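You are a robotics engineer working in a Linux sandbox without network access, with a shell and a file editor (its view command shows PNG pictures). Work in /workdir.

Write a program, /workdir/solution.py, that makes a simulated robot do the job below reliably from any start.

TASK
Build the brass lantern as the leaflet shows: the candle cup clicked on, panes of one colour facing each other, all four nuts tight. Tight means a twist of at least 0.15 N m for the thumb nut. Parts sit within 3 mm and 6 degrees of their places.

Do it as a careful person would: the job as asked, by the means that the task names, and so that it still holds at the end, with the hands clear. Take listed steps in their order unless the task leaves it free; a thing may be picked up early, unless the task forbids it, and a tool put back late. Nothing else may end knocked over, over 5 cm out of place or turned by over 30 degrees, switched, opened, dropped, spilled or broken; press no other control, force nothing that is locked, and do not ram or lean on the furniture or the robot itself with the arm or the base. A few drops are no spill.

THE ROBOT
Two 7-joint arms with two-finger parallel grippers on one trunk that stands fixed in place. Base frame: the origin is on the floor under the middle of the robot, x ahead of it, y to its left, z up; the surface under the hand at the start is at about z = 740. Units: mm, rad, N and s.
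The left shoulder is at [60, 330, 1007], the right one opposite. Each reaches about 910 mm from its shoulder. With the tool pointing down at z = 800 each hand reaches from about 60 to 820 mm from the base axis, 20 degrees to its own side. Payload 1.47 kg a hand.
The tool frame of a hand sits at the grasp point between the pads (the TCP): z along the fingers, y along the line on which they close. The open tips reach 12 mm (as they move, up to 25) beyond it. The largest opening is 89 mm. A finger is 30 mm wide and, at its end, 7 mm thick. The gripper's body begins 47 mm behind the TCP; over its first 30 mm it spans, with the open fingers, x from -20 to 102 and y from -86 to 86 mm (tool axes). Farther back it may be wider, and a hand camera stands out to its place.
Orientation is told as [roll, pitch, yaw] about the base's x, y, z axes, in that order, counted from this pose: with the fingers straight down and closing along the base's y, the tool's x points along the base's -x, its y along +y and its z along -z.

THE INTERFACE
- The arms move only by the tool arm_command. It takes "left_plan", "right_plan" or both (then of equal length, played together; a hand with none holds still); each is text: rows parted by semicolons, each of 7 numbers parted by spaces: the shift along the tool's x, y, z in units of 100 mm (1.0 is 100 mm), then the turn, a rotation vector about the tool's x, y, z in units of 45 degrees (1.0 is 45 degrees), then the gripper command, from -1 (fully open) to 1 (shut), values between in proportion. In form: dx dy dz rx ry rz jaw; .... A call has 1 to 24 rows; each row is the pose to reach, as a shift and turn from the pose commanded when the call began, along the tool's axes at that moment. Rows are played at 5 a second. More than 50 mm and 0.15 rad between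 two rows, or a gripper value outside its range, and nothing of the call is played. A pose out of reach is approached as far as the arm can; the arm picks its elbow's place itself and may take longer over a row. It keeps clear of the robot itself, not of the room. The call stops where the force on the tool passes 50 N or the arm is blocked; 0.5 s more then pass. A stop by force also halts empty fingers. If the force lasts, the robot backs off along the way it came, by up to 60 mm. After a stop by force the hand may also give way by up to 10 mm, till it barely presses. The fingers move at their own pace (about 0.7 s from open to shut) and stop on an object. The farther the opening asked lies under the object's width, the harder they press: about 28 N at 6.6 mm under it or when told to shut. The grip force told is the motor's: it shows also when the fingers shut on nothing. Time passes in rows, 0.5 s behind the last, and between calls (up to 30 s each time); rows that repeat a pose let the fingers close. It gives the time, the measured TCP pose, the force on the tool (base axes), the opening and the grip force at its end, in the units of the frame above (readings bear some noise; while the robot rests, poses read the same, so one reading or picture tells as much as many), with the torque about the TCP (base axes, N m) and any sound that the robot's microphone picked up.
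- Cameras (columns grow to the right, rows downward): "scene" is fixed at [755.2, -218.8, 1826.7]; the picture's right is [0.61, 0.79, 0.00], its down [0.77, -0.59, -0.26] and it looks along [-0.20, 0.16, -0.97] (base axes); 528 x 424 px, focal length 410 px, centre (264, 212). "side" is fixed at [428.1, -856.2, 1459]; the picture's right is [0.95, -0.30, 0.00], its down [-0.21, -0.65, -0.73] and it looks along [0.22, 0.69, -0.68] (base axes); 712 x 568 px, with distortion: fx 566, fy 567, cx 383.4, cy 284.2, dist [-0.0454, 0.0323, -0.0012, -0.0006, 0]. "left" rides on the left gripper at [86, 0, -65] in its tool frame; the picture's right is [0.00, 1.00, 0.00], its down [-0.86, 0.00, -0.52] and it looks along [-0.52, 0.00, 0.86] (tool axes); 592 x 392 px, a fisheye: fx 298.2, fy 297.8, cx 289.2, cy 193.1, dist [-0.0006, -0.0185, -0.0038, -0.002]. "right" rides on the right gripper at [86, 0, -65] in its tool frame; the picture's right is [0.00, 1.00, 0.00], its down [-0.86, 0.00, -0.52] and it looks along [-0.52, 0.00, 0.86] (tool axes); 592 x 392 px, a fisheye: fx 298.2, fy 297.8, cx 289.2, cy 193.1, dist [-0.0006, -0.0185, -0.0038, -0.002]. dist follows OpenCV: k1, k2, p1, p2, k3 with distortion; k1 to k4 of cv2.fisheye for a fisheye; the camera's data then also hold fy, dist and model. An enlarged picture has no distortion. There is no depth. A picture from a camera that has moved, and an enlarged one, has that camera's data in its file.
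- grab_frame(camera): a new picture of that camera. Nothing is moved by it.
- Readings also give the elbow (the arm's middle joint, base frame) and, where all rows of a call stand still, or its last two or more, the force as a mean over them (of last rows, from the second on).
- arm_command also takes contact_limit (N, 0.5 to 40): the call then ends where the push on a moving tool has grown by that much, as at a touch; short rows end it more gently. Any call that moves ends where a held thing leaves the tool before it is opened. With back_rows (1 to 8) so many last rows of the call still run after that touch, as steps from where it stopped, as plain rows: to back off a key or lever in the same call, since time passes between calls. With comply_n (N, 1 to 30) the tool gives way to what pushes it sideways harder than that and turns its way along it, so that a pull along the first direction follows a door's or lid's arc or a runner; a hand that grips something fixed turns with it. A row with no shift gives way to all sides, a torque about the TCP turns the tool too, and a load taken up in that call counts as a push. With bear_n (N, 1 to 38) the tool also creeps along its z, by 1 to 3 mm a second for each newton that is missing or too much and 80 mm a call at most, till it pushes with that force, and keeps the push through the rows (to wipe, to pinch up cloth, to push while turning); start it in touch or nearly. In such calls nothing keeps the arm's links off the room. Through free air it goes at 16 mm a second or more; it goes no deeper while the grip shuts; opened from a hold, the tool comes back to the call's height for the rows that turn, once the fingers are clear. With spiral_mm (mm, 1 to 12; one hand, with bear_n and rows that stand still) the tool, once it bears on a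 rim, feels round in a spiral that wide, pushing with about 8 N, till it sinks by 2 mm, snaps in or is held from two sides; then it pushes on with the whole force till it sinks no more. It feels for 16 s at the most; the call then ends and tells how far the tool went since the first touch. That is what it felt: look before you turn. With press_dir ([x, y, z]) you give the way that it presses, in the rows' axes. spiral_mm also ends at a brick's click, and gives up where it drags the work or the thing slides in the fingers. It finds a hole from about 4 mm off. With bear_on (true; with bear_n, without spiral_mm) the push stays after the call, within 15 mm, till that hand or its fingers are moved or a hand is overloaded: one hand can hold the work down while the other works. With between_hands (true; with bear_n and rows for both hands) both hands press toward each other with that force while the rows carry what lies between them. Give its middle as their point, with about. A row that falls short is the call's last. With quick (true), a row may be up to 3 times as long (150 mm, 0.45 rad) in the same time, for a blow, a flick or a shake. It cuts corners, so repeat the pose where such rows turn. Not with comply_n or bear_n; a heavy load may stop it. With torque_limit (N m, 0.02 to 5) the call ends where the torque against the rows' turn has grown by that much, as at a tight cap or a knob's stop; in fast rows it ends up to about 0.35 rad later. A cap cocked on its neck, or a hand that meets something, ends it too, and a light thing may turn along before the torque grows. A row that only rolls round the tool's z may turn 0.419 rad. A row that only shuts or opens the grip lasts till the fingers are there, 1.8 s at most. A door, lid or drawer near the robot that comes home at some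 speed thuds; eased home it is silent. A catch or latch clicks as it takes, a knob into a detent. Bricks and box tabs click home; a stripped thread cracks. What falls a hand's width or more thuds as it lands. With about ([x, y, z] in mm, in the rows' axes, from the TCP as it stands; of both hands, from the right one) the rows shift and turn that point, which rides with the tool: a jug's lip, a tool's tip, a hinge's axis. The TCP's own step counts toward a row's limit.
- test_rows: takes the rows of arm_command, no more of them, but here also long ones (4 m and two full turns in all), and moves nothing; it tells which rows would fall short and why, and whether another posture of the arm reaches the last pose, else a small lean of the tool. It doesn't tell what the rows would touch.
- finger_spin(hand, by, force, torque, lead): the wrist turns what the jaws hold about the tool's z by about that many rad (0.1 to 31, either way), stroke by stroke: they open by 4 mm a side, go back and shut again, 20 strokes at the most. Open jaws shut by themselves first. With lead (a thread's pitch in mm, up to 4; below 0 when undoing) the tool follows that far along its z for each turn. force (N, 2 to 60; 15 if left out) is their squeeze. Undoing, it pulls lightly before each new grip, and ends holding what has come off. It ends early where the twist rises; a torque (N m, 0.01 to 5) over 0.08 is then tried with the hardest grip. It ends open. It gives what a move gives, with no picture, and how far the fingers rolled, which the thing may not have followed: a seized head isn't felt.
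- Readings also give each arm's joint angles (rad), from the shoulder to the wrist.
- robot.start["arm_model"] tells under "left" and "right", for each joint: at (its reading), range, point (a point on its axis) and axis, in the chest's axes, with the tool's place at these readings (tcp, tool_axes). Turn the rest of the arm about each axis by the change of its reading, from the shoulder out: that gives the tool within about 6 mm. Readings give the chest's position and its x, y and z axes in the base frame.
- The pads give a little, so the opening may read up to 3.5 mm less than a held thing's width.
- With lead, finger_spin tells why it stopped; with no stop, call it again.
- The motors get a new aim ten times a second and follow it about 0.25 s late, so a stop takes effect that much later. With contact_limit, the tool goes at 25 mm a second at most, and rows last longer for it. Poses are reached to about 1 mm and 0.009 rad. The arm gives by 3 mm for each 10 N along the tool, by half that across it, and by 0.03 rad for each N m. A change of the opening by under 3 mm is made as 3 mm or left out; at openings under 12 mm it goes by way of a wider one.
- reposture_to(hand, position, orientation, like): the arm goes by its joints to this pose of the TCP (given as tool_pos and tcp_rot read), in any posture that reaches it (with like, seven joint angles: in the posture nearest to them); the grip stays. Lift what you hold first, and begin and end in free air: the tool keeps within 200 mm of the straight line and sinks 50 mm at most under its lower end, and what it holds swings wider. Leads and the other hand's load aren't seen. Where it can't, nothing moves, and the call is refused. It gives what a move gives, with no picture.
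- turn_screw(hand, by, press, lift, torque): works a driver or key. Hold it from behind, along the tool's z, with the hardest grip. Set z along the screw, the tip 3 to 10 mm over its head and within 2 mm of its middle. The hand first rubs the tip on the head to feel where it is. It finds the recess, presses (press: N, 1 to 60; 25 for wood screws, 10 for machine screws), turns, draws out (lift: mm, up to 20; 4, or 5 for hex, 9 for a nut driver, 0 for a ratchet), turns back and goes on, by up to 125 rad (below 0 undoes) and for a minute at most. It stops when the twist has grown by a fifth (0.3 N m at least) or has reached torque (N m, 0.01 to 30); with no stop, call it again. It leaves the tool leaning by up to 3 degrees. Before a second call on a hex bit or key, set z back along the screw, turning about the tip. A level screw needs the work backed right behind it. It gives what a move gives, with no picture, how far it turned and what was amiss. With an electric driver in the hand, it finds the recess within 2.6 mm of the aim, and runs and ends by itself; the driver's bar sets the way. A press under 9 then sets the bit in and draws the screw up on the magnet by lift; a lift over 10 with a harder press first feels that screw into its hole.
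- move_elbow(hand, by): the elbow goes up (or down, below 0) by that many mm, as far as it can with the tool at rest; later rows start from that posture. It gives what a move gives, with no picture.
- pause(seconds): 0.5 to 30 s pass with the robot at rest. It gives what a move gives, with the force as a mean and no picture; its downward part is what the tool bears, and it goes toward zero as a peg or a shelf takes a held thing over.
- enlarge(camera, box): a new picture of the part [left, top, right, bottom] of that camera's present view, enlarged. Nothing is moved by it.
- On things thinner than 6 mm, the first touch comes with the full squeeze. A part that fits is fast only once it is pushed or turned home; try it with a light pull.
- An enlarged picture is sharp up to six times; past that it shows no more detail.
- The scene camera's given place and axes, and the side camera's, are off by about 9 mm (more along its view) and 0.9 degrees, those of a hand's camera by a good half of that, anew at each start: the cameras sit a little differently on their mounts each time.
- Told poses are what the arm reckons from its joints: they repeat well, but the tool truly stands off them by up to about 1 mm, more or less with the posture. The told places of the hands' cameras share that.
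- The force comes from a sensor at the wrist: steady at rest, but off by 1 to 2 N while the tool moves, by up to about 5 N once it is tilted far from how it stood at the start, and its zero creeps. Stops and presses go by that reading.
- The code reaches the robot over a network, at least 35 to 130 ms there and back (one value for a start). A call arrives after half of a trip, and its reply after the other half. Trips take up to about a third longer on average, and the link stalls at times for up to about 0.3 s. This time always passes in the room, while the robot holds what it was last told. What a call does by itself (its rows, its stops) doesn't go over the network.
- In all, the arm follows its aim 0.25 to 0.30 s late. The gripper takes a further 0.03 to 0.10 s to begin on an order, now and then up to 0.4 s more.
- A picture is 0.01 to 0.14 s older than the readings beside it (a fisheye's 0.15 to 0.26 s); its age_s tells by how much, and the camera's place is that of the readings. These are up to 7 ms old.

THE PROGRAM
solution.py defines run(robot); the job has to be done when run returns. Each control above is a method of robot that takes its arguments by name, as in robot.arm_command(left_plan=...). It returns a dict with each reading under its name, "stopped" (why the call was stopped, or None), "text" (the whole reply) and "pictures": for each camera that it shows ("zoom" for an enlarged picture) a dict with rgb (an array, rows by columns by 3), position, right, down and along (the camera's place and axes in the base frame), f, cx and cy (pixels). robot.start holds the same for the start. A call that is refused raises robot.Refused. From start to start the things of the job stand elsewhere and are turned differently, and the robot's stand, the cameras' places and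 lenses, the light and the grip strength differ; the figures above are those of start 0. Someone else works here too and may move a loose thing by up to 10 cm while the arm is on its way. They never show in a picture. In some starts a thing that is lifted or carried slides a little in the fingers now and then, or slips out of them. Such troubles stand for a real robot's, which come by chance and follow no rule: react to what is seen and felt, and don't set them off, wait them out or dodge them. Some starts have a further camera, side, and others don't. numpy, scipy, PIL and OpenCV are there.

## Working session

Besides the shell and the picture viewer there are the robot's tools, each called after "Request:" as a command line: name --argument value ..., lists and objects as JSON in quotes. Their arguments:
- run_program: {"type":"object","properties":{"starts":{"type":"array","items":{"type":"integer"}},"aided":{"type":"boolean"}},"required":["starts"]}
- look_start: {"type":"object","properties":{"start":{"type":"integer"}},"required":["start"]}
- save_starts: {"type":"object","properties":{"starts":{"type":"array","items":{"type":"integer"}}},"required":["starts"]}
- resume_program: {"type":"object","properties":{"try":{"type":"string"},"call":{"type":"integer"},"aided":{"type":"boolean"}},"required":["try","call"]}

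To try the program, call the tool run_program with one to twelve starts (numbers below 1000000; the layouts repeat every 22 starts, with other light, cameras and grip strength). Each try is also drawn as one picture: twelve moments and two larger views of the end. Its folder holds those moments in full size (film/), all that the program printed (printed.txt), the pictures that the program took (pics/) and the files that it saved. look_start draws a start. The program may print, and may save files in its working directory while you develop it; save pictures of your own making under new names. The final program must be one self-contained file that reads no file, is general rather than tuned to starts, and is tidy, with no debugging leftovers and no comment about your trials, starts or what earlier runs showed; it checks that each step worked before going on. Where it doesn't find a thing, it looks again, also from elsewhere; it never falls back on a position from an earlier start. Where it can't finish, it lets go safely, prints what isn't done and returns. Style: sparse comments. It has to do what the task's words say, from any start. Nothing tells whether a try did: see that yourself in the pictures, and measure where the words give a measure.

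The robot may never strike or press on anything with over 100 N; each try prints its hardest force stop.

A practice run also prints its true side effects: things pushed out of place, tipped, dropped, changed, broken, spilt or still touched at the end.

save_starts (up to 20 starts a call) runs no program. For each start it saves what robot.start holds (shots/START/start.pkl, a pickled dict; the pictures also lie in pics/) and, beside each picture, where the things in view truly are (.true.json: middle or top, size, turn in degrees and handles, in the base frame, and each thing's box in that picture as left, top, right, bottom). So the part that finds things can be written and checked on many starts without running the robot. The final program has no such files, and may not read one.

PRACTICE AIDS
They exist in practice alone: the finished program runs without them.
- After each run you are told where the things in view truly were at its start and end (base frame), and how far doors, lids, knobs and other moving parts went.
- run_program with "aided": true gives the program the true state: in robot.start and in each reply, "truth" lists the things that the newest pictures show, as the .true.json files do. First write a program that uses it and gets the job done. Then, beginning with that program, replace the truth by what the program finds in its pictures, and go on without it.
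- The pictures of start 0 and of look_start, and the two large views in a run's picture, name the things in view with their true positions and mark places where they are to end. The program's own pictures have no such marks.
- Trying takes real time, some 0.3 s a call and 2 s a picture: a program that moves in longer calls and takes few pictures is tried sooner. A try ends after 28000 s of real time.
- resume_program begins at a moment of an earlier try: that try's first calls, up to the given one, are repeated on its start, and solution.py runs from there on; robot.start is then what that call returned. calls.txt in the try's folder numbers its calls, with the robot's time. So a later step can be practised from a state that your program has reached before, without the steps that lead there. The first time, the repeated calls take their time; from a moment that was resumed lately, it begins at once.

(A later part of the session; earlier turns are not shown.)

```bash
cd /workdir; cat src/e_hand.py src/f_find.py
```

```text
# ---------------------------------------------------------------- hands

DOWN = np.diag([1.0, -1.0, -1.0])
WIDEST = 88.9


def tool_pose(p, swing, lean=(0, 0, 0)):
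    """Fingers down and the camera towards the heading swing, then leant by a level rotation vector."""
    return frame(p, rot(lean) @ rot(Z * swing) @ DOWN)


def swing_and_lean(T, near):
    lean = between(-Z, T[:3, 2])
    return near + wrap(heading(rot(-lean) @ T[:3, 0]) - near), lean


class Mishap(Exception):
    """Something that a new look and another try may put right; part is a thing whose place is in doubt."""

    def __init__(self, text, part=None):
        super().__init__(text)
        self.part = part


class NoWay(Mishap):
    """No grasp takes the part from where it is to where it is wanted."""


class Hand:
    def __init__(self, robot, name, readings):
        self.robot, self.name, self.readings = robot, name, readings
        self.side = 1 if name == "left" else -1
        self.shoulder = np.array(readings["chest position"]) + robot.start["arm_model"][name]["point"][0]
        self.camera = robot.start["pictures"][name]
        self.lenses = [inv(self.pose) @ told_pose(self.camera)]
        self.mount, self.table = np.eye(4), None
        self.width, self.load, self.grasp = WIDEST, None, None
        self.aim, self.drift, self.role = self.pose, 1.0, "working"

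    def call(self, control, **arguments):
        reply = getattr(self.robot, control)(**arguments)
        self.readings.update(reply)
        return reply

    def read(self, what):
        return np.array(self.readings[f"{self.name}_{what}"], float)

    @property
    def pose(self):
        R = Rotation.from_euler("xyz", self.read("tcp_rot")).as_matrix() @ np.diag([-1.0, 1, -1])
        return frame(self.read("tool_pos"), R)

    @property
    def opening(self):
        return float(self.read("opening"))

    @property
    def lens(self):
        return rigid(np.mean(self.lenses, 0))

    @property
    def in_hand(self):
        return inv(self.grasp.pose)

    def wound(self, outward):
        """Whether a joint is on its way to its stop, or would be if the arm reached outward."""
        base, lean, upper, _, forearm, bend, _ = self.read("joint angles")
        return max(abs(base) - 0.4, abs(upper) - 0.4, abs(forearm)) > 1.8 or bend < -0.3 or (
            outward and lean < 0 and abs(upper) > 0.45)

    def bearing(self, T):
        return heading(T[:3, 3] - self.shoulder)

    def posture(self, T):
        """With the elbow up: the reach to spare in mm, the wrist's bend and roll, and the forearm's twist."""
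        z = T[..., :3, 2]
        forearm = flange = T[..., :3, 3] - 247 * z - self.shoulder
        for _ in range(3):
            out = unit(forearm - dot(forearm, z)[..., None] * z)
            wrist = flange - 76 * out
            reach, way = norm(wrist, axis=-1, keepdims=True), unit(wrist)
            drop = np.arccos(np.minimum((351 ** 2 + reach ** 2 - 298 ** 2) / (702 * reach), 1)) + 12.75 * DEG
            forearm = np.cos(drop) * way - np.sin(drop) * unit(Z - way * way[..., 2:])
        roll = np.arctan2(dot(out, T[..., :3, 1]), dot(out, T[..., :3, 0]))
        bend = dot(forearm, z)
        twist = dot(unit(z - bend[..., None] * forearm), unit(forearm * forearm[..., 2:] - Z))
        return 649 - reach[..., 0], np.arccos(np.clip(bend, -1, 1)), roll, np.arccos(np.clip(twist, -1, 1))

    def strain(self, T):
        """How awkward a pose is; infinite if the arm can't take it."""
        spare, bend, roll, twist = self.posture(T)
        lean = np.arccos(np.clip(-T[..., 2, 2], -1, 1))
        cost = (lean ** 2 + 0.3 * (np.maximum(40 - spare, 0) / 30) ** 2 + 2 * np.maximum(0.45 - bend, 0)
                + 0.02 * roll ** 2 + 0.3 * np.maximum(abs(roll) - 2, 0) + 0.5 * np.maximum(twist - 1.1, 0))
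        possible = (spare > 5) & (abs(roll) < 2.55) & (abs(bend - 1.2) < 1) & (twist < 1.6) & (lean < 1.4)
        return np.where(possible, cost, np.inf)

    def within_reach(self, T):
        for _ in range(40):
            if self.posture(T)[0] > 8:
                break
            T = frame(5 * unit((self.shoulder - T[:3, 3]) * [1, 1, 0])) @ T
        return T

    def path(self, goals, stride, sweep, start=None):
        """Poses through the goals; the wrist never rolls across its end stop."""
        last = self.aim if start is None else start
        _, _, _, _, forearm, _, wrist = self.read("joint angles")
        roll = self.posture(last)[2] if start is not None or abs(forearm) > 1.2 else self.side * wrist
        swing, lean = swing_and_lean(last, self.bearing(last) + roll)
        poses = []
        for goal in goals:
            to_swing, to_lean = swing_and_lean(goal, self.bearing(goal) + self.posture(goal)[2])
            way = goal[:3, 3] - last[:3, 3]
            count = int(1.25 * max(norm(way) / stride, (abs(to_swing - swing) + norm(to_lean - lean)) / sweep)) + 1
            for t in np.arange(1, count + 1) / count:
                t -= 0.25 * np.sin(2 * np.pi * t) / (2 * np.pi)
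                poses.append(tool_pose(last[:3, 3] + way * t, swing + (to_swing - swing) * t, lean + (to_lean - lean) * t))
            last, swing, lean = goal, to_swing, to_lean
        return poses

    def rows(self, poses):
        steps = [inv(self.aim) @ T for T in poses]
        jaw = np.clip(1 - 2 * self.width / WIDEST, -1, 1)
        text = ";".join(" ".join(f"{v:.5f}" for v in (*s[:3, 3] / 100, *rotvec(s) / (np.pi / 4), jaw)) for s in steps)
        return {self.name + "_plan": text}

    def play(self, poses, **options):
        stopped = self.call("arm_command", **self.rows(poses), **options)["stopped"]
        miss = inv(poses[-1]) @ self.pose
        if not stopped and norm(miss[:3, 3]) + 100 * norm(rotvec(miss)) > 8 + norm(self.read("force")):
            stopped = "fell short"
        self.aim, self.drift = (self.pose, 1.0) if stopped else (poses[-1], self.drift)
        return stopped

    def settle(self):
        """Rows count from the commanded pose, which is never told; at rest in free air the measured one shows it."""
        miss = inv(self.aim) @ self.pose
        self.aim = self.aim @ frame(self.drift * miss[:3, 3], rot(self.drift * rotvec(miss)))
        self.drift = max(self.drift / (1 + self.drift), 0.25)

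    def move(self, *goals, stride=45, sweep=0.14, still=1, **options):
        """Goes through the goals; tells why it was stopped, if it was."""
        poses = self.path(goals, stride, sweep)
        poses += poses[-1:] * still
        for part in np.array_split(np.array(poses), -(-len(poses) // 24)):
            stopped = self.play(part, **options)
            if stopped:
                return stopped
        if still:
            self.settle()
        return None

    def grip(self, width):
        self.width = width
        self.play([self.aim])
        return self.opening

    def act(self, control, **arguments):
        """A control that moves this hand by itself."""
        reply = self.call(control, hand=self.name, **arguments)
        self.aim, self.drift = self.pose, 1.0
        return reply

    def unwind(self):
        """Takes up the plainest posture, high over the hand's own side of the table."""
        for bearing in (0.25, 0.6):
            position = self.shoulder + rot(Z * self.side * bearing) @ (560, 0, 45)
            with suppress(self.robot.Refused):
                return self.act("reposture_to", position=position.tolist(), like=[-bearing, 0.3, 0, 2.2, 0, 1.4, 0],
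                                orientation=[0, 0, wrap(self.side * bearing + np.pi)])["stopped"]
        return None

    def outlook(self, T):
        """The view from a tool pose, for its geometry only."""
        right, down, along, position = (T @ LENS)[:3].T
        return View(dict(self.camera, position=position, right=right, down=down, along=along), LENS, self.mount)

    def picture(self, points=None, margin=8):
        """The camera's whole view, or an enlarged one of the given points."""
        if points is None:
            picture = self.call("grab_frame", camera=self.name)["pictures"][self.name]
        else:
            pixels = self.outlook(self.pose).project(np.asarray(points))
            size = np.array(self.camera["rgb"].shape[1::-1])
            low, high = np.clip(pixels.min(0) - margin, 0, size - 60), np.clip(pixels.max(0) + margin, 60, size)
            grow = np.maximum(60 - (high - low), 0) / 2
            box = [int(v) for v in (*np.maximum(low - grow, 0), *np.minimum(high + grow, size))]
            picture = self.call("enlarge", camera=self.name, box=box)["pictures"]["zoom"]
        self.lenses.append(inv(self.pose) @ told_pose(picture))
        return View(picture, self.lens, self.mount, self.opening, self.table)


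def calibrate(views, lens):
    """The camera's mount, from the open fingers' outline and from features that the views have in common."""
    mean = copy(views[0])
    mean.rgb = np.mean([view.rgb for view in views], 0).astype(np.uint8)
    mean.pose, mean.fingers, mean.maps = lens, [], {}
    fingers = Fit(finger_outline(), np.eye(4), [mean], [], (6, 5, 7, 0.6, 0.6, 0.6), frame()).search(5, 4000).search(2).refine()
    seen, told = (inv(lens) @ fingers.pose)[:3, 3], inv(lens)[:3, 3]

    sift = cv2.SIFT_create(contrastThreshold=0.02, enable_precise_upscale=True)
    features, pairs = [], []
    for view in views:
        keys, looks = sift.detectAndCompute(cv2.cvtColor(view.rgb, cv2.COLOR_RGB2GRAY), None)
        features.append((np.array([key.pt for key in keys]), looks))
    for i, (pixels, looks) in enumerate(features):
        for j, (pixels2, looks2) in enumerate(features[:i]):
            matches = [(a.queryIdx, a.trainIdx) for a, b in cv2.BFMatcher().knnMatch(looks, looks2, k=2)
                       if a.distance < 0.8 * b.distance]
            a, b = np.array(matches, int).reshape(-1, 2).T
            moved = norm(pixels[a] - pixels2[b], axis=1) > 4
            pairs.append((i, j, views[i].rays(pixels[a[moved]]), views[j].rays(pixels2[b[moved]])))

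    def misses(x):
        poses = [view.told @ frame(x[:3] + d[:3], rot(x[3:6] + d[3:])) for view, d in zip(views, x[6:].reshape(-1, 6))]
        out = []
        for i, j, a, b in pairs:
            a, b, base = a @ poses[i][:3, :3].T, b @ poses[j][:3, :3].T, poses[j][:3, 3] - poses[i][:3, 3]
            one, two = np.cross(base, a), np.cross(base, b)
            out.append(300 * (one * b).sum(1) / np.sqrt((one ** 2 + two ** 2).sum(1)))
        return np.concatenate(out)

    def cost(x, noise):
        miss = misses(x) / noise
        held = (x[:3] + rot(x[3:6]) @ seen - told) / 0.2 * (fingers.score > 0.6)
        return np.r_[np.sign(miss) * np.sqrt(np.log1p(miss ** 2)), x / prior, held]

    prior = np.r_[5, 5, 5, 0.01, 0.01, 0.01, np.tile([0.5, 0.5, 0.5, 0.001, 0.001, 0.001], len(views))]
    x = np.zeros(len(prior))
    for noise in (5, 1.5, 0.6):
        x = least_squares(cost, x, x_scale=prior, args=(noise,), max_nfev=15).x
    mount = frame(x[:3], rot(x[3:6]))
    mean.pose = lens @ mount
    fingers = Fit(finger_outline(), np.eye(4), [mean], [], (1, 1, 1, 0.05, 0.05, 0.05), frame()).search(1).refine()
    return inv(lens) @ inv(fingers.pose) @ lens @ mount if fingers.score > 0.6 else mount


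# ---------------------------------------------------------------- finding things

# How each kind can rest: (tilt, the turn about the vertical after which it looks the same), in degrees.
RESTS = {
    "foot": [(0, 90)], "lantern": [(0, 360)], "roof": [(0, 90)],
    "cup": [(0, 0), (180, 0), (90, 360)], "candle": [(0, 0), (90, 360)], "post": [(0, 90), (90, 180)],
    "panel": [(0, 180), (90, 180)], "pane": [(0, 180), (90, 180)], "nut": [(0, 0), (90, 360), (143.6, 360)],
}
ROUND, SHEETS, TRAYS = ("cup", "candle", "nut"), ("panel", "pane"), ("board", "rack")
WORK_AREA = np.array([(440, -720), (900, 580)], float)


class Part:
    """A loose part is propped if it leans on others. One in the lantern has a seat, in the foot's frame,
    and stands by rise over it; the cup and the nuts are home only once they are fast."""

    def __init__(self, kind, colour, pose=np.eye(4), shape=None):
        self.kind, self.colour, self.pose, self.shape = kind, colour, pose, shape or SHAPES[kind]
        self.score, self.propped, self.seat, self.rise, self.fast = 0.0, False, None, 0.0, False

    def at(self, pose):
        return Part(self.kind, self.colour, pose, self.shape)

    @property
    def middle(self):
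        return apply(self.pose, self.shape.middle)

    @property
    def corners(self):
        return apply(self.pose, self.shape.corners)

    @property
    def home(self):
        return self.seat is not None and self.rise == 0 and (self.fast or self.kind not in ("cup", "nut"))

    @property
    def flipped(self):
        return self.pose @ frame(self.shape.middle) @ turn(X, np.pi) @ frame(-self.shape.middle)

    @property
    def gripped(self):
        """The pose once the fingers have shut: a sheet that leans in its slot straightens."""
        leans = self.kind in SHEETS and self.pose[2, 2] > 0.985 and not self.propped
        return upright(self.pose, 7) if leans else self.pose

    @property
    def twins(self):
        """The poses that describe the part equally well; sheets and posts have no top end of their own."""
        return [T for T in (self.pose, self.flipped) if T[2, 2] > -0.5] if self.kind in (*SHEETS, "post") else [self.pose]

    def distance(self, points):
        return self.shape.distance(apply(inv(self.pose), points))

    def fit(self, views, others, spread, pivot=None):
        """A fit to the views; spread is along and about the pivot's axes, upright ones if none is given."""
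        if pivot is None:
            pivot = frame(self.middle) @ turn(Z, heading(self.pose[:3, 0]))
        spread = np.array(spread, float)
        if self.kind in ROUND:
            spread[3:][abs(self.pose[:3, 2] @ pivot[:3, :3]) > 0.9] = 0
        hiding = [(part.shape, part.pose) for part in others if part is not self]
        return Fit(self.shape, self.pose, views, hiding, spread, pivot)


def resting(part, tilt, yaw):
    """The pose that has the part's middle over the origin and its lowest point at height 0."""
    T = turn(Z, yaw * DEG) @ turn(X, tilt * DEG) @ shift(*-part.shape.middle)
    return shift(z=-apply(T, part.shape.corners)[:, 2].min()) @ T


def rests(part):
    if part.kind in TRAYS:
        return [resting(part, 0, yaw) for yaw in range(-20, 21, 2)]
    step = min(400 / part.shape.radius, 24)
    return [resting(part, tilt, yaw) for tilt, period in RESTS[part.kind] for yaw in np.arange(0, period or 1, step)]


def table_colour(views):
    grid = np.mgrid[500:820:8, -600:500:8, TABLE:TABLE + 1].reshape(3, -1).T
    pixels = [view.project(grid) for view in views]
    seen = np.vstack([lookup(view.image(0), p[view.inside(p)]) for view, p in zip(views, pixels)])
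    seen = seen[np.argsort((seen[:, 0] + 8) / (seen[:, 1] + 8))]
    return np.median(seen[len(seen) // 20:len(seen) // 3], 0)


def colours(rgb, table):
    """Which pixels have which colour, judged against the table's own."""
    r, g, b = np.moveaxis(np.log((rgb + 8) / (table + 8)), -1, 0)
    warm, red = r - b, r - g
    return {
        "brass": (warm > 1.08) & (red < 0.27 + 0.22 * warm) & (red > 0.12 + 0.17 * warm),
        "orange": (warm > 0.8) & (red > 0.3 + 0.21 * warm) & (r > -0.05),
        "dark": (warm > 0.5) & (red > 0.2 + 0.27 * warm) & (r < -0.1),
        "white": (warm > 0.25) & (warm < 0.68) & (red < 0.08 + 0.5 * warm) & (r > 0.1),
        "blue": (warm < 0.55) & (red > 0.09 + 0.5 * warm),
        "wood": (warm > 0.68) & (warm < 1.08) & (red < 0.2 + 0.3 * warm),
        "table": (abs(warm) < 0.17) & (abs(red - 0.5 * warm) < 0.07),
    }


class Survey:
    """For each point of a grid over the table, the share of the views that show each colour there."""
    STEP, RISE = 3, 6

    def __init__(self, views, area):
        self.views = views
        (x0, y0), (x1, y1) = area
        self.grid = np.moveaxis(np.mgrid[x0:x1:self.STEP, y0:y1:self.STEP], 0, -1)
        self.layers, self.labels = {}, []
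        for view in views:
            masks = colours(view.image(0), view.table)
            self.names = list(masks)
            label = np.select(list(masks.values()), range(2, len(masks) + 2), 1).astype(np.uint8)
            label[~view.inside(np.moveaxis(np.indices(label.shape)[::-1], 0, -1))] = 0
            label[view.silhouette(*view.fingers[0])] = 0
            self.labels.append(label)

    def level(self, z):
        return max(round((z - TABLE - 2) / self.RISE), 0)

    def share(self, colour, level):
        if level not in self.layers:
            points = np.dstack([self.grid, np.full(self.grid.shape[:2], TABLE + 2 + level * self.RISE)])
            seen = np.array([cv2.remap(label, view.project(points).astype(np.float32), None, cv2.INTER_NEAREST)
                             for view, label in zip(self.views, self.labels)])
            count = np.float32(0.7) + (seen > 0).sum(0, np.float32)
            self.layers[level] = {name: (seen == i + 2).sum(0, np.float32) / count for i, name in enumerate(self.names)}
        return self.layers[level][colour]

    def covered(self, parts, margin):
        """The cells of the grid that lie under or near the parts."""
        mask = np.zeros(self.grid.shape[:2], np.uint8)
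        for part in parts:
            mask |= self.cells(part.corners)
        return cv2.distanceTransform(1 - mask, cv2.DIST_L2, 5) <= margin / self.STEP

    def table_outline(self):
        """The corners of the table, as far as the views show it."""
        top = cv2.morphologyEx((self.share("table", 0) > 0.5).astype(np.uint8), cv2.MORPH_OPEN, np.ones((5, 5), np.uint8))
        return cv2.convexHull(self.grid[top > 0].astype(np.float32))[:, 0]

    def cells(self, outline):
        mask = np.zeros(self.grid.shape[:2], np.uint8)
        cells = np.round((outline[:, :2] - self.grid[0, 0]) / self.STEP).astype(np.int32)
        return cv2.fillConvexPoly(mask, cv2.convexHull(cells[:, ::-1].copy()), 1)

    def table_top(self, outline, parts):
        """Places on the table, and how far each is from its edge and from things that are no part of the job."""
        top = (self.share("table", 0) > 0.3) | self.covered(parts, 30)
        top = cv2.morphologyEx(top.astype(np.uint8), cv2.MORPH_CLOSE, np.ones((9, 9), np.uint8))
        margins = cv2.distanceTransform(np.pad(top * self.cells(outline), 1), cv2.DIST_L2, 5)[1:-1:2, 1:-1:2] * self.STEP
        places = self.grid[::2, ::2][margins > 0]
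        return np.c_[places, np.full(len(places), TABLE)], margins[margins > 0]

    def match(self, shape, shares, pose):
        """How well the colour fills the part's outline, and stops there, at each place of the grid."""
        points = apply(pose, shape.points[np.linspace(0, len(shape.points) - 1, 61).astype(int)])
        outward = points - apply(pose, shape.middle)
        total = 0
        for weight, probes in ((1, points - 2.5 * unit(outward)), (-0.7, points + 7 * unit(outward * [1, 1, 0]))):
            for probe in probes:
                cells = -np.round(probe[:2] / self.STEP).astype(int)
                total = total + weight * np.roll(shares(self.level(probe[2])), cells, (0, 1))
        return total / len(points)

    def find(self, sample, count, known, outline):
        """Up to so many parts like the sample that are not among the known ones, the surest first."""
        poses = [shift(z=TABLE if sample.kind in TRAYS else TABLE + 5) @ pose for pose in rests(sample)]
        free = ~self.covered([part for part in known if part.colour == sample.colour], 5)
        shares = lru_cache(lambda level: self.share(sample.colour, level) * free)
        matches = np.array([self.match(sample.shape, shares, pose) for pose in poses])
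        best = matches.max(0) * free * self.cells(outline) * np.interp(self.grid[..., 0], (810, 920), (1, 0.4))
        found = []
        for _ in range(count + 12):
            cell = np.unravel_index(best.argmax(), best.shape)
            if best[cell] < 0.06 or sum(part.score > 0.38 + 0.5 * best[cell] for part in found) >= count:
                break
            near = norm(self.grid - self.grid[cell], axis=2)
            scores, places = matches[:, near < 10], self.grid[near < 10]
            guesses = [sample.at(shift(*places[scores[i].argmax()]) @ poses[i])
                       for i in np.argsort(-scores.max(1))[:12 if sample.kind in ROUND else 4]]
            part = self.confirm(guesses, known + found)
            if part:
                part.score += 0.5 * best[cell]
                found.append(part)
                best[self.covered([part], 6)] = 0
            best[near < 18] = 0
        return sorted(found, key=lambda part: -part.score)[:count]

    def unexplained(self, colour, known):
        """The shares of a colour at all levels, leaving out what the known parts show or hide."""
        rest = copy(self)
        rest.layers, rest.labels = {}, [label.copy() for label in self.labels]
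        for (view, label), part in product(zip(self.views, rest.labels), known):
            if part.kind not in TRAYS:
                label[view.silhouette(part.shape, part.pose) & ((label != self.names.index(colour) + 2) | (part.colour == colour))] = 0
        return np.dstack([rest.share(colour, level) for level in range(self.level(TABLE + 230))])

    def tumbled(self, sample, hints, known, outline):
        """Parts like the sample in any pose, as when one leans on others; hints are parts found at rest."""
        volume, spacing = self.unexplained(sample.colour, known), np.array([self.STEP, self.STEP, self.RISE])
        origin, shape = np.r_[self.grid[0, 0], TABLE + 2], sample.shape
        points = shape.points[np.linspace(0, len(shape.points) - 1, 61).astype(int)] - shape.middle
        probes = np.vstack([points - 2.5 * unit(points), points + 7 * unit(points)])

        def match(places, turns):
            at = places[:, None] + probes @ turns.transpose(0, 2, 1)
            shares = map_coordinates(volume, np.moveaxis((at - origin) / spacing, -1, 0), order=1, mode="nearest")
            return shares @ np.repeat((1, -0.7), 61) / 61 - 0.03 * np.maximum(TABLE - 1 - at[:, :61, 2].min(1), 0)

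        peaks = gaussian_filter(np.maximum(volume - 0.4, 0), shape.radius / 4 / spacing) * self.cells(outline)[..., None]
        guesses = [hint.pose for hint in hints]
        for _ in range(4):
            place = origin + spacing * np.unravel_index(peaks.argmax(), peaks.shape)
            peaks[norm(self.grid - place[:2], axis=2) < shape.radius + 10] = 0
            if len(self.showing(place)) > 2:
                guesses += [T @ shift(*-shape.middle) for T in swarm(match, place, shape.radius)]
        found, lean = [], min(250 / shape.radius, 8)
        for guess in map(sample.at, guesses):
            views = self.showing(guess.middle)
            fit = guess.fit(views, known, (3, 3, 3, lean, lean, lean), guess.pose @ frame(shape.middle))
            part = sample.at(fit.search(2.5, 600).refine((2.5, 1.5, 1)).pose)
            part.score = fit.score + 0.5 * match(part.middle[None], part.pose[None, :3, :3])[0] - 0.06
            part.score, part.propped = part.score - 0.03 * max(sunk(part, known) - 2.5, 0), True
            if fit.score > 0.3 and len(views) > 2:
                found.append(part)
        return found

    def showing(self, point, within=np.inf):
        """The nearest views that have the point in them."""
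        views = [view for view in self.views if view.inside(view.project(point), 15) and norm(view.eye - point) < within]
        return sorted(views, key=lambda view: norm(view.eye - point))[:5]

    def confirm(self, guesses, known):
        guesses = [guess for guess in guesses if not any(overlap(guess, part) for part in known)]
        if not guesses:
            return None
        part = likeliest(guesses, self.showing(guesses[0].middle), known, (2.5, 1.5, 1))
        return part if part.score > 0.25 else None


def swarm(match, place, radius, groups=8, size=300):
    """Well matching poses near a place; the groups narrow down apart, so that look-alike poses survive."""
    turns = Rotation.from_quat(RANDOM.normal(size=(groups * size, 4)))
    places = place + RANDOM.normal(size=(groups * size, 3)) * radius / 5
    for width in np.geomspace(radius / 6, 0.6, 14):
        order = np.argsort(-match(places, turns.as_matrix()).reshape(groups, size))
        parents = np.repeat(order[:, :size // 30] + size * np.arange(groups)[:, None], 30)
        noise = RANDOM.normal(size=(len(parents), 6)) * width
        noise[::30] = 0
        places, turns = places[parents] + noise[:, :3], Rotation.from_rotvec(noise[:, 3:] * 2 / radius) * turns[parents]
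    return [frame(p, R) for p, R in zip(places[::size], turns.as_matrix()[::size])]


def ground(points, known):
    """The height of the table, or of the board or rack on it, under each point."""
    level = np.array(points) * [1, 1, 0] + [0, 0, TABLE + 4]
    height = np.full(len(level), TABLE)
    for tray in known:
        if tray.kind in TRAYS:
            size = tray.shape.corners.max(0)[:2]
            height[(abs(apply(inv(tray.pose), level)[:, :2]) < size).all(1)] = BOARD
    return height


def sunk(part, known):
    return (ground(part.corners, known) - part.corners[:, 2]).max() if part.kind not in TRAYS else 0


def likeliest(guesses, views, known, reaches):
    """Sets each guess on the ground and fits it; one that lies across an edge may lean."""
    fits = []
    for guess in guesses:
        heights = ground(guess.corners, known) if guess.kind not in TRAYS else np.array([TABLE])
        across = np.ptp(heights) > 0
        if not across or abs(sunk(guess, known)) > 2.5:
            guess.pose = shift(z=heights.mean() - guess.corners[:, 2].min()) @ guess.pose
        lean = 220 / guess.shape.radius if across else 2.5 if guess.kind in SHEETS else 1
        turned = min(200 / guess.shape.radius, 8)
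        fits.append(guess.fit(views, known, (3, 3, 3 if across else 1, lean, lean, turned)).search(reaches[0], 400))
    parts = []
    for fit in sorted(fits, key=lambda fit: -fit.score)[:4]:
        part = guesses[0].at(fit.refine(reaches).pose)
        if part.kind in TRAYS:
            part.pose = shift(*part.pose[:2, 3], TABLE) @ turn(Z, heading(part.pose[:3, 0]))
        free = not any(overlap(part, other) for other in known)
        part.score = free * (fit.score - 0.03 * max(abs(sunk(part, known)) - 2.5, 0))
        parts.append(part)
    return max(parts, key=lambda part: part.score)


def overlap(a, b):
    if b.kind == "board" and a.kind in ("nut", "cup"):
        return norm(apply(inv(b.pose), a.middle)[:2] - RING) < 16
    if norm(a.middle - b.middle) > a.shape.radius + b.shape.radius or (a.kind in TRAYS) != (b.kind in TRAYS):
        return False
    points = a.middle + 0.7 * (apply(a.pose, a.shape.points[::5]) - a.middle)
    return (b.distance(points) < (-1 if b.kind == "foot" else 1)).mean() > 0.15


STOCK = {("board", "wood"): 1, ("rack", "wood"): 1, ("foot", "brass"): 1, ("roof", "brass"): 1, ("post", "dark"): 4,
         ("candle", "white"): 1, ("pane", "blue"): 2, ("pane", "orange"): 2, ("panel", "brass"): 4,
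         ("cup", "brass"): 1, ("nut", "brass"): 4}
LOOKALIKES = ("cup", "nut")
```

```bash
cd /workdir; cat src/g_plan.py; sed -n 1,300p src/h_job.py
```

```text
# ---------------------------------------------------------------- planning

# A way to grip a part: the place between the fingers, with z towards the wrist and y the closing direction; the
# width there; the turns about z and y; how far the fingertips reach past the place, and stand aside of it; a cost.
Hold = namedtuple("Hold", "place width step pitches reaches asides cost")
Grasp = namedtuple("Grasp", "pose width opening")
ANY = (*range(-160, 161, 10), -5, 5)
ON_END = turn(X, np.pi / 2)
ON_FACE = [turn(X, side * np.pi / 2) @ shift(z=1.5) for side in (1, -1)]


def sheet_holds(height, depth):
    """By the faces at the top, by the faces at an end, and across the edges where the sheet lies flat."""
    return ([Hold(shift(z=height - depth), 3, 180, ANY, (depth, depth - 6), (0, 7, -7), 0)]
            + [Hold(shift(x, 0, height / 2), 3, 180, range(0, 360, 15), (4,), (0,), 0.6) for x in (-34, 34)]
            + [Hold(shift(x, 0, height / 2) @ face, height, 180, (0, 20, -20, 35, -35, 45, -45, 55, -55), (0,), (15, -15),
                    0.5 + abs(x) / 100) for x in (-22, 0, 22) for face in ON_FACE])


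HOLDS = {
    "cup": [Hold(shift(z=19), 27, 15, ANY, (7, 4), (0, 7, -7), 0),
            Hold(shift(z=5), 38, 15, range(0, 360, 15), (6, 2), (0, 7, -7), 0.8)],
    "candle": [Hold(shift(z=46), 21, 15, ANY, (12, 7, 3), (0, 7, -7), 0),
               Hold(shift(z=16), 21, 30, range(0, 360, 15), (7,), (0,), 1)],
    "post": [Hold(shift(z=96), 18, 90, ANY, (14, 7, 2), (0, 7, -7), 0),
             Hold(shift(z=55), 18, 90, range(0, 360, 15), (6, 0), (0,), 1)],
    "panel": sheet_holds(36, 9), "pane": sheet_holds(72, 12),
    "roof": [Hold(shift(z=58), 24, 15, (0, 5, -5, 10, -10, 20, -20), (9,), (0,), 0)],
    "nut": [Hold(shift(z=18), 24.8, 15, ANY, (9, 6, 3), (0, 3.5, -3.5, 7, -7), 0),
            Hold(shift(z=16.5) @ ON_END, 33, 180, range(0, 360, 10), (7, 4), (0, 7, -7), 1)],
}


@lru_cache(maxsize=None)
def grasps(kind):
    """Tool poses in the part's own frame, with the widths, openings and costs that go with them."""
    poses, facts = [], []
    for hold in HOLDS[kind]:
        arounds = np.array([hold.place @ tool_pose((0, 0, 0), angle * DEG) for angle in range(0, 360, hold.step)])
        for pitch, reach, aside in product(hold.pitches, hold.reaches, hold.asides):
            if abs(pitch) >= 30 or not aside or hold.cost:
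                turned = arounds @ turn(Y, pitch * DEG) @ shift(aside, 0, reach - tip_depth(hold.width))
                for room, cramped in ((30, 0), (16, 0.2), (8, 0.45)) if hold.width < 5 else ((16, 0), (8, 0.25)):
                    cost = hold.cost + 0.03 * (hold.reaches[0] - reach) + 0.015 * abs(aside) + cramped
                    poses.append(turned)
                    facts += [(hold.width, round(max(hold.width + room, 13)), cost)] * len(turned)
    return np.vstack(poses), *np.array(facts).T


def released(width, opening):
    return round(min(opening, width + 16))


def alike(kind, pose):
    """The poses in which the part is just as well placed."""
    step = 15 if kind in ROUND else 180 if kind in SHEETS else 90
    return [pose @ turn(Z, angle * DEG) for angle in range(0, 360, step)]


def clearance(shape, pose, parts):
    """Roughly the gap between a shape and the parts; the ground may come a little nearer."""
    points = apply(pose, shape.hull)
    gap = points[:, 2].min() - TABLE + 1.5
    for part in parts:
        near = points[norm(points - part.middle, axis=1) < part.shape.radius + 30]
        if len(near) and near[:, 2].min() < part.corners[:, 2].max() + 40:
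            theirs = apply(inv(pose) @ part.pose, part.shape.hull)
            gap = min(gap, min(part.distance(near).min(), shape.distance(theirs).min()) + 1.5 * (part.kind in TRAYS))
    return gap


def approach_room(opening, pose, parts):
    """The least gap that the open gripper has on its way in."""
    room = np.inf
    for back in np.linspace(0, HOVER, 5):
        if room > 1.5:
            room = min(room, clearance(gripper_shape(round(opening)), pose @ shift(z=-back), parts))
    return room


def lowest(poses, widths):
    """The height of the gripper's lowest point at each pose."""
    heights = np.zeros(poses.shape[:-2])
    for width in np.unique(widths):
        corners = gripper_shape(round(width)).corners
        rows = poses[..., widths == width, 2, :]
        heights[..., widths == width] = (rows[..., :3] @ corners[ConvexHull(corners).vertices].T).min(-1) + rows[..., 3]
    return heights


def plan(hand, part, targets, rises, parts, allowed=None, extra=0.0, tries=0):
    """The easiest (cost, grasp, target) that takes the part to one of the targets, or None.

    rises: the heights over the target at which the hand has to be able to hold it.
    allowed tells which grasps may be used, extra is each target's own cost.
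    After failed tries it asks for more room and adds a random cost, so as to go another way."""
    held, others, targets = hand.load is part, [other for other in parts if other is not part], np.array(targets)
    poses, widths, openings, costs = (np.array([v]) for v in (*hand.grasp, 0.0)) if held else grasps(part.kind)
    picks = part.gripped @ poses
    usable = allowed(poses) if allowed else np.ones(len(poses), bool)
    if not held:
        usable &= (abs(picks[:, 2, 1]) < 0.7) & (lowest(picks, widths) > ground(part.corners, parts).min() + 1)
        costs = costs + np.maximum.reduce([hand.strain(T) for T in (picks, picks @ shift(z=-HOVER), shift(z=LIFT) @ picks)])
    index = np.flatnonzero(usable & np.isfinite(costs))
    places = targets[:, None] @ poses[index]
    possible = (abs(places[..., 2, 1]) < 0.2) & (places[..., 2, 2] < -0.15)
    possible &= lowest(places, widths[index]) > ground(targets[:, :3, 3], parts)[:, None] + 1
    totals = np.full(possible.shape, np.inf)
    totals[possible] = np.maximum.reduce([hand.strain(shift(z=rise) @ places[possible]) for rise in (0, *rises)])
    totals += costs[index] + np.reshape(extra, (-1, 1)) + 0.15 * tries * RANDOM.random(len(index))

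    @lru_cache(maxsize=None)
    def room_to_pick(i):
        return 10 if held else approach_room(openings[i], picks[i], parts)

    @lru_cache(maxsize=None)
    def hidden(i):
        eye = (picks[i] @ shift(z=-HOVER) @ LENS)[:3, 3]
        points = apply(part.pose, part.shape.points[::len(part.shape.points) // 40])
        return np.any([other.shape.hides(*(apply(inv(other.pose), p) for p in (eye, points))) for other in others
                       if norm(other.middle - part.middle) < 200] + [np.zeros(len(points))], 0).mean()

    best, checks = None, 0
    for flat in np.argsort(totals, axis=None):
        k, j = np.unravel_index(flat, totals.shape)
        i = index[j]
        if not totals[k, j] < (best[0] if best else np.inf) or checks + room_to_pick.cache_info().currsize > 900:
            break
        room, shape = room_to_pick(i), gripper_shape(released(widths[i], openings[i]))
        for rise in (0, 25):
            if room >= 2.5:
                room, checks = min(room, clearance(shape, shift(z=rise) @ places[k, j], others)), checks + 1
        if room >= 2.5:
            cost = totals[k, j] + 0.1 * (1 + tries) * max(5 - room, 0) + 1.5 * max(hidden(i) - 0.3, 0) * (not held)
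            if not best or cost < best[0]:
                best = cost, Grasp(poses[i], widths[i], round(openings[i])), targets[k]
    return best


def pushes(hands, part, parts):
    """The level pushes (hand, first pose, step, strain) for which the shut fingers and the part have room."""
    others, fingers = [other for other in parts if other is not part], gripper_shape(0)
    points = apply(part.pose, part.shape.hull) - part.middle
    snug = min(clearance(part.shape, shift(z=1) @ part.pose, others), 1) - 1.5
    for angle in heading(part.pose[:3, 0 if part.kind in SHEETS else 2]) + np.arange(0, 360, 22.5) * DEG:
        way = rot(Z * angle) @ X
        steps = list(takewhile(lambda step: clearance(part.shape, frame(step + Z) @ part.pose, others) > snug,
                               np.outer(np.arange(10, 161, 10), way)))[1::2]
        lane = points[abs(points @ np.cross(Z, way)) < 16]
        rear = (lane @ way).min()
        height = part.middle[2] + lane[lane @ way < rear + 4, 2].min()
        for hand, quarter, lean, depth in product(hands, range(4), (0, 25), (-3, 1)) if steps else ():
            tips = part.middle + (rear - (21, 14)[quarter % 2]) * way
            first = tool_pose(tips, angle + quarter * np.pi / 2, lean * DEG * np.cross(Z, rot(Z * hand.bearing(frame(tips))) @ -X))
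            first = first @ shift(z=-tip_depth(0))
            first = shift(z=max(height + depth, TABLE - 1) - apply(first, fingers.corners)[:, 2].min()) @ first
            if np.isfinite(hand.strain(first)) and clearance(fingers, shift(z=2.5) @ first, parts) > 2.5:
                for step in takewhile(lambda step: clearance(fingers, frame(step + 2.5 * Z) @ first, others) > 2.5, steps):
                    yield hand, first, step, hand.strain(first) + hand.strain(frame(step) @ first) + 0.2 * depth


def viewpoint(at, swing, raised, distance=320):
    """The tool pose whose camera looks at a place on the table."""
    T = tool_pose((0, 0, 0), swing * DEG) @ turn(Y, raised * DEG)
    camera = T @ LENS
    return frame(np.array([*at[:2], TABLE]) - distance * camera[:3, 2] - camera[:3, 3], T[:3, :3])


def lookouts(hand, foot):
    """Tool poses on the hand's own side from which its camera sees the lantern and what is held over it."""
    scene = apply(foot, [(x, y, z) for x, y in 1.3 * RODS for z in (0, 230)])
    found = []
    for around, roll, aside, up in product(range(70, 121, 10), range(-90, 91, 15), (-25, 0, 25), (0, 12)):
        back = rot(Z * hand.side * around * DEG) @ rot(-Y * 36 * DEG)
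        camera = frame(foot[:3, 3] + 130 * Z + 420 * back[:, 0], back @ np.array([Y, -Z, -X]).T)
        T = camera @ turn(Z, roll * DEG) @ turn(Y, aside * DEG) @ turn(X, -up * DEG) @ inv(LENS)
        view = hand.outlook(T)
        pixels = view.project(scene)
        if view.inside(pixels, 5).all() and pixels[:, 1].max() < 280 and norm((T - foot)[:2, 3]) > 260:
            found.append(T)
    return np.array(found)


HOVER, LIFT = 55, 35
VIEWPOINTS = {
    "right": [((640, -300), -100, 10), ((660, -480), -20, 22), ((690, -330), 0, 35), ((640, -380), 90, 10),
              ((660, -140), 30, 28), ((650, -30), -60, 15)],
    "left": [((640, 280), 100, 10), ((660, 380), 10, 22), ((690, 250), 0, 35), ((640, 280), -90, 10),
             ((660, 60), -30, 28)],
}


# ---------------------------------------------------------------- the job

# The height over the table of each part's underside where it meets the lantern, and where it ends.
HEIGHTS = {
    "cup": (33, FLOOR_Z), "candle": (51, 36), "post": (ROD_TOP_Z, FLOOR_Z), "panel": (POST_TOP_Z, FLOOR_Z),
    "pane": (POST_TOP_Z, FLOOR_Z + 36), "roof": (ROD_TOP_Z, POST_TOP_Z), "nut": (ROD_TOP_Z, ROOF_TOP_Z),
}
OVER_RODS = ROD_TOP_Z + 14
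SIDES = [turn(Z, k * np.pi / 2) @ shift(y=50) for k in range(4)]
Step = namedtuple("Step", "kind colour place")
STEPS = ([Step("cup", "brass", np.eye(4)), Step("candle", "white", np.eye(4))]
         + [Step("post", "dark", shift(*rod)) for rod in RODS]
         + [Step("panel", "brass", side) for side in SIDES]
         + [Step("pane", colour, side) for colour, side in zip(("blue", "orange") * 2, SIDES)]
         + [Step("roof", "brass", np.eye(4))]
         + [Step("nut", "brass", shift(*rod)) for rod in RODS])
NUDGES = [(0, 0), (0, 0), (1.3, 0), (-1.3, 0), (0, 1.3), (0, -1.3)]
PITCH, TWIST = 1.0, 0.3
# With a safe grip on a panel the hand would meet the candle. So it slides this far alone, or its pane pushes it home.
PANEL_GAP = 8


def seats_of(step):
    return alike(step.kind, shift(z=HEIGHTS[step.kind][1]) @ step.place)


def fills(part, step):
    return part.kind == step.kind and part.seat is not None and norm((part.seat - step.place)[:2, 3]) < 1


class Builder:
    def __init__(self, robot):
        self.robot, self.readings = robot, dict(robot.start)
        self.hands = [Hand(robot, name, self.readings) for name in ("left", "right")]
        self.parts, self.refuted, self.tries, self.misses = [], [], 0, 0
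        self.outline = self.places = self.margins = self.site = None

    def loose(self, kind, colour=None):
        return [part for part in self.parts
                if part.kind == kind and part.seat is None and colour in (None, part.colour)]

    @property
    def foot(self):
        return self.loose("foot")[0]

    @property
    def built(self):
        return [part for part in self.parts if part.seat is not None]

    @property
    def undone(self):
        return [step for step in STEPS if not any(part.home and fills(part, step) for part in self.built)]

    @property
    def due(self):
        """The steps of the leaflet's first unfinished stage; their order is free."""
        undone = self.undone
        return [step for step in undone if step.kind == undone[0].kind]

    @property
    def slots(self):
        return [rack.pose @ shift(x, y, BOARD - TABLE) @ turn(Z, np.pi / 2) for rack in self.loose("rack") for x, y in HOLDERS]

    @property
    def carrier(self):
        return next((hand for hand in self.hands if hand.load), None)

    def other(self, hand):
        return self.hands[hand is self.hands[0]]

    def besides(self, *parts):
        return [part for part in self.parts if part not in parts]

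    # ------------------------------------------------------------ moving about

    def room(self, hand, T):
        others = self.besides(hand.load)
        gap = clearance(gripper_shape(round(max(hand.width, hand.opening))), T, others)
        return min(gap, clearance(hand.load.shape, T @ hand.in_hand, others)) if hand.load else gap

    def lifted(self, hand, T, level):
        """The pose raised till nothing of the hand or its load is under the level."""
        points = [apply(T, gripper_shape(round(hand.opening)).corners)]
        if hand.load:
            points.append(apply(T @ hand.in_hand, hand.load.shape.corners))
        return hand.within_reach(shift(z=max(level - np.vstack(points)[:, 2].min(), 0)) @ T)

    def on_own_side(self, hand, T):
        beyond = (self.foot.pose[1, 3] - apply(T, [(0, 0, 0), (0, 0, -247)])[:, 1]) * hand.side
        return beyond.max() < 90

    def park(self, hand):
        if hand.role != "parked":
            self.travel(hand, tool_pose((350, 440 * hand.side, 1020), 0.5 * hand.side), "parked")

    def travel(self, hand, goal, role="working"):
        """Only one hand works over the table at a time."""
        other = self.other(hand)
        if role == "working" and not (other.role == "watching" and self.on_own_side(hand, goal)):
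            self.park(other)
        hand.role = role
        if hand.wound(role == "working"):
            high = self.lifted(hand, hand.aim, 1000)
            if high[2, 3] > hand.aim[2, 3] + 10:
                self.check(hand, hand.move(high))
            self.check(hand, hand.unwind())
        self.check(hand, hand.move(*self.route(hand, goal), still=2))

    def route(self, hand, goal):
        """Poses that lead to the goal clear of all that is known. A load is carried no higher than it need be."""
        poses, heights = [hand.aim, *hand.path([goal], 35, 0.11)], []
        for T in poses:
            if hand.load and T is not poses[0] and T is not poses[-1]:
                T = shift(z=min(hand.aim[2, 3], goal[2, 3]) - T[2, 3]) @ T
            for level in range(800 if self.parts else 920, 1000, 20):
                high = self.lifted(hand, T, level)
                if self.room(hand, high) > 13:
                    break
            heights.append(high[2, 3])
        heights = np.minimum(np.maximum.accumulate(heights), np.maximum.accumulate(heights[::-1])[::-1])
        poses = [hand.within_reach(shift(z=height - T[2, 3]) @ T) for T, height in zip(poses, maximum_filter1d(heights, 3))]
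        return [T for T in poses if min(norm(T - hand.aim), norm(T - goal)) > 0.05] + [goal]

    def check(self, hand, stopped=None):
        part = hand.load
        if part:
            if stopped:
                hand.grip(0)
            part.pose = hand.pose @ hand.in_hand
            if hand.opening < 0.3 * hand.grasp.width:
                hand.load = None
                raise Mishap(f"the {part.kind} slipped out of the fingers", part)
        if stopped:
            raise Mishap(f"the {hand.name} hand was stopped: {stopped}")

    def feel(self, hand, goal, slow=(0,), force=4):
        """A straight move that ends at a touch; it goes slowly round the given distances from its end.

        Tells how far short of the goal the touch was."""
        way = goal[:3, 3] - hand.aim[:3, 3]
        left, poses = norm(way), []
        while left > 0 or not poses:
            ahead = min([left - mark - 5 for mark in slow if left > mark - 4] + [40])
            left = max(left - max(ahead, 2.5), 0)
            poses.append(frame(goal[:3, 3] - unit(way) * left, goal[:3, :3]))
        hand.play(poses[:24], contact_limit=force)
        self.check(hand)
        return (goal[:3, 3] - hand.pose[:3, 3]) @ unit(way)

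    def sink(self, hand, level, slow, force):
        return self.feel(hand, shift(z=level - hand.aim[2, 3]) @ hand.aim, slow, force)

    def withdraw(self, hand):
        """Straight up, till the hand and its load are clear of the lantern and of what else is near."""
        near = [part.corners[:, 2].max() for part in self.besides(hand.load)
                if norm((part.middle - hand.aim[:3, 3])[:2]) < part.shape.radius + 20]
        goal = self.lifted(hand, hand.aim, max(near + [BOARD + 20]) + 14)
        if norm(goal - hand.aim) > 1:
            self.check(hand, hand.move(goal, stride=20 if hand.load else 30, still=2))

    # ------------------------------------------------------------ looking

    def look_from(self, hand, T):
        for _ in range(10):
            T = hand.within_reach(T)
            if not self.parts or self.room(hand, T) > 25:
                break
            T = shift(z=20) @ T
        self.travel(hand, T)
        return hand.picture()

    def tour(self, hand, turned=0):
        return [self.look_from(hand, viewpoint(at, swing + turned, raised)) for at, swing, raised in VIEWPOINTS[hand.name]]

    def look_round(self, point):
        hand = self.carrier or min(self.hands, key=lambda hand: norm(point - hand.shoulder) - 80 * (hand.role == "working"))
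        hand.width = hand.width if hand.load else WIDEST
        bearing = hand.bearing(frame(point)) / DEG
        return [self.look_from(hand, viewpoint(point, bearing + swing, raised, 270))
                for swing, raised in ((-100, 5), (-35, 15), (35, 15), (100, 5))]

    def lacking(self, kind, colour):
        return STOCK[kind, colour] - sum((part.kind, part.colour) == (kind, colour) for part in self.parts)

    def missing(self):
        return [Part(*sort) for sort in STOCK if self.lacking(*sort)]

    def take_stock(self):
        views = []
        for hand in self.hands:
            own = self.tour(hand)
            hand.mount = calibrate(own, hand.lens)
            for view in own:
                view.pose = view.told @ hand.mount
            hand.table = table_colour(own)
            for view in own:
                view.table = hand.table
            views += own
        survey = Survey(views, WORK_AREA)
        self.outline = survey.table_outline()
        self.register(survey)
        self.places, self.margins = survey.table_top(self.outline, self.parts)
        self.search(views)

    def register(self, survey, after_mishap=False):
        """Forgets the loose parts that the survey doesn't show in their places, and finds the missing ones."""
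        for part in self.besides(self.carrier and self.carrier.load, *self.built):
            views = survey.showing(part.middle, 420)
            if len(views) < 2:
                continue
            if part.kind == "foot":
                self.find_lantern(survey)
            elif part.kind in LOOKALIKES or not self.refit(part, views, (2.5, 1.5, 1), 0.3):
                self.parts.remove(part)
        rivals = []
        for sample in self.missing():
            count = self.lacking(sample.kind, sample.colour)
            found = survey.find(sample, count + 2 * (sample.kind in LOOKALIKES), self.parts, self.outline)
            if after_mishap and sample.kind in HEIGHTS:
                found += survey.tumbled(sample, found, self.parts, self.outline)
                found += self.on_lantern(sample, survey.showing(self.foot.middle))
            if sample.kind in LOOKALIKES:
                rivals += found
            else:
                self.admit(found)
        self.admit(rivals)

    def on_lantern(self, sample, views):
        """Brass parts in a seat or lying on the foot or the roof, where their colour doesn't give them away."""
        if sample.colour != "brass" or len(views) < 3:
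            return []
        lantern = self.lantern
        views = [view.ignoring(lantern.shape, lantern.pose) for view in views]
        base = self.foot.pose @ shift(z=ROOF_TOP_Z if sample.kind == "nut" else FLOOR_Z)
        fits = [sample.at(base @ shift(*0.6 * rod) @ pose).fit(views, self.parts, (11, 11, 0.5, 1, 1, 4)).search(3)
                for rod in RODS for pose in rests(sample) if sample.kind != "roof"]
        fits = [sample.at(fit.pose).fit(views, self.parts, (2, 2, 2, 5, 5, 4)).search(2, 600).search(1.2, 400).refine()
                for fit in sorted(fits, key=lambda fit: -fit.score)[:10]]
        fits += [self.seat_fit(sample, seats_of(step)[0], views) for step in self.due if step.kind == sample.kind]
        found = [sample.at(fit.pose) for fit in fits]
        for part, fit in zip(found, fits):
            part.score, part.propped = fit.score + 0.15, True
        return [part for part in found if part.score > 0.4]

    def admit(self, found):
        """Takes in the surest of the parts found; a sighting that has led to a mishap counts for less."""
        for part in found:
            part.score -= 0.12 * sum(old.kind == part.kind and norm(old.pose - part.pose) < 8 for old in self.refuted)
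        for part in sorted(found, key=lambda part: -part.score):
            if part.score > 0.1 and self.lacking(part.kind, part.colour) and not any(overlap(part, old) for old in self.parts):
                slot = self.slot_of(part)
                part.pose = part.pose if slot is None else slot
                self.parts.append(part)
                if part.propped:
                    self.note_seat(part)

    def note_seat(self, part):
        """A part may have fallen into a place of its own."""
        entry, height = HEIGHTS[part.kind]
        for step, pose in product(self.due, part.twins):
            seat = min(seats_of(step), key=lambda seat: norm(rotvec(inv(self.foot.pose @ seat) @ pose)))
            offset = inv(self.foot.pose @ seat) @ pose
            if (step[:2] == (part.kind, part.colour) and norm(offset[:2, 3]) < 3 and norm(rotvec(offset)) < 0.2
                    and offset[2, 3] < entry - height - 3):
                self.seat(part, seat, pose)

    def seat(self, part, seat, pose):
        rise = (pose - self.foot.pose @ seat)[2, 3]
        part.seat, part.rise = seat, rise * (rise > 2.5 + PANEL_GAP * (part.kind == "panel"))
        part.pose = self.foot.pose @ shift(z=part.rise) @ seat

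    def seat_fit(self, part, seat, views):
        """The best fit of the part in the seat, at any height."""
        entry, height = HEIGHTS[part.kind]
        fits = [part.at(self.foot.pose @ shift(z=rise) @ seat).fit(views, self.besides(part), (0.5, 0.5, 1.5, 0.3, 0.3, 1))
                for rise in np.arange(0, entry - height - 2, 4)]
        if fits[0].search(1, 200).refine().score > 0.45 and part.kind != "nut":
            return fits[0]
        return max([fits[0]] + [fit.search(1, 200).refine() for fit in fits[1:]], key=lambda fit: fit.score)

    def seen_in(self, part, seat, views):
        """Whether the views show the part in the seat; notes how far down it is."""
        fit = self.seat_fit(part, seat, views)
        if fit.score > 0.25:
            self.seat(part, seat, fit.pose)
        return fit.score > 0.25

    def slot_of(self, part):
        for slot in self.slots if part.kind in SHEETS and not part.propped else ():
            offset = inv(slot) @ part.pose
            if norm(offset[:3, 3]) < 9 and abs(offset[0, 0]) > 0.98 and offset[2, 2] > 0.97:
                return slot @ turn(Z, np.pi * (offset[0, 0] < 0))
        return None

    def search(self, views):
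        """Looks over the whole table again, from other places, while parts are missing."""
        for turned in (25, -25):
            if self.missing() and not self.carrier:
                views = views[-11:] + [view for hand in self.hands for view in self.tour(hand, turned)]
                self.register(Survey(views, WORK_AREA), bool(self.loose("foot")))
```

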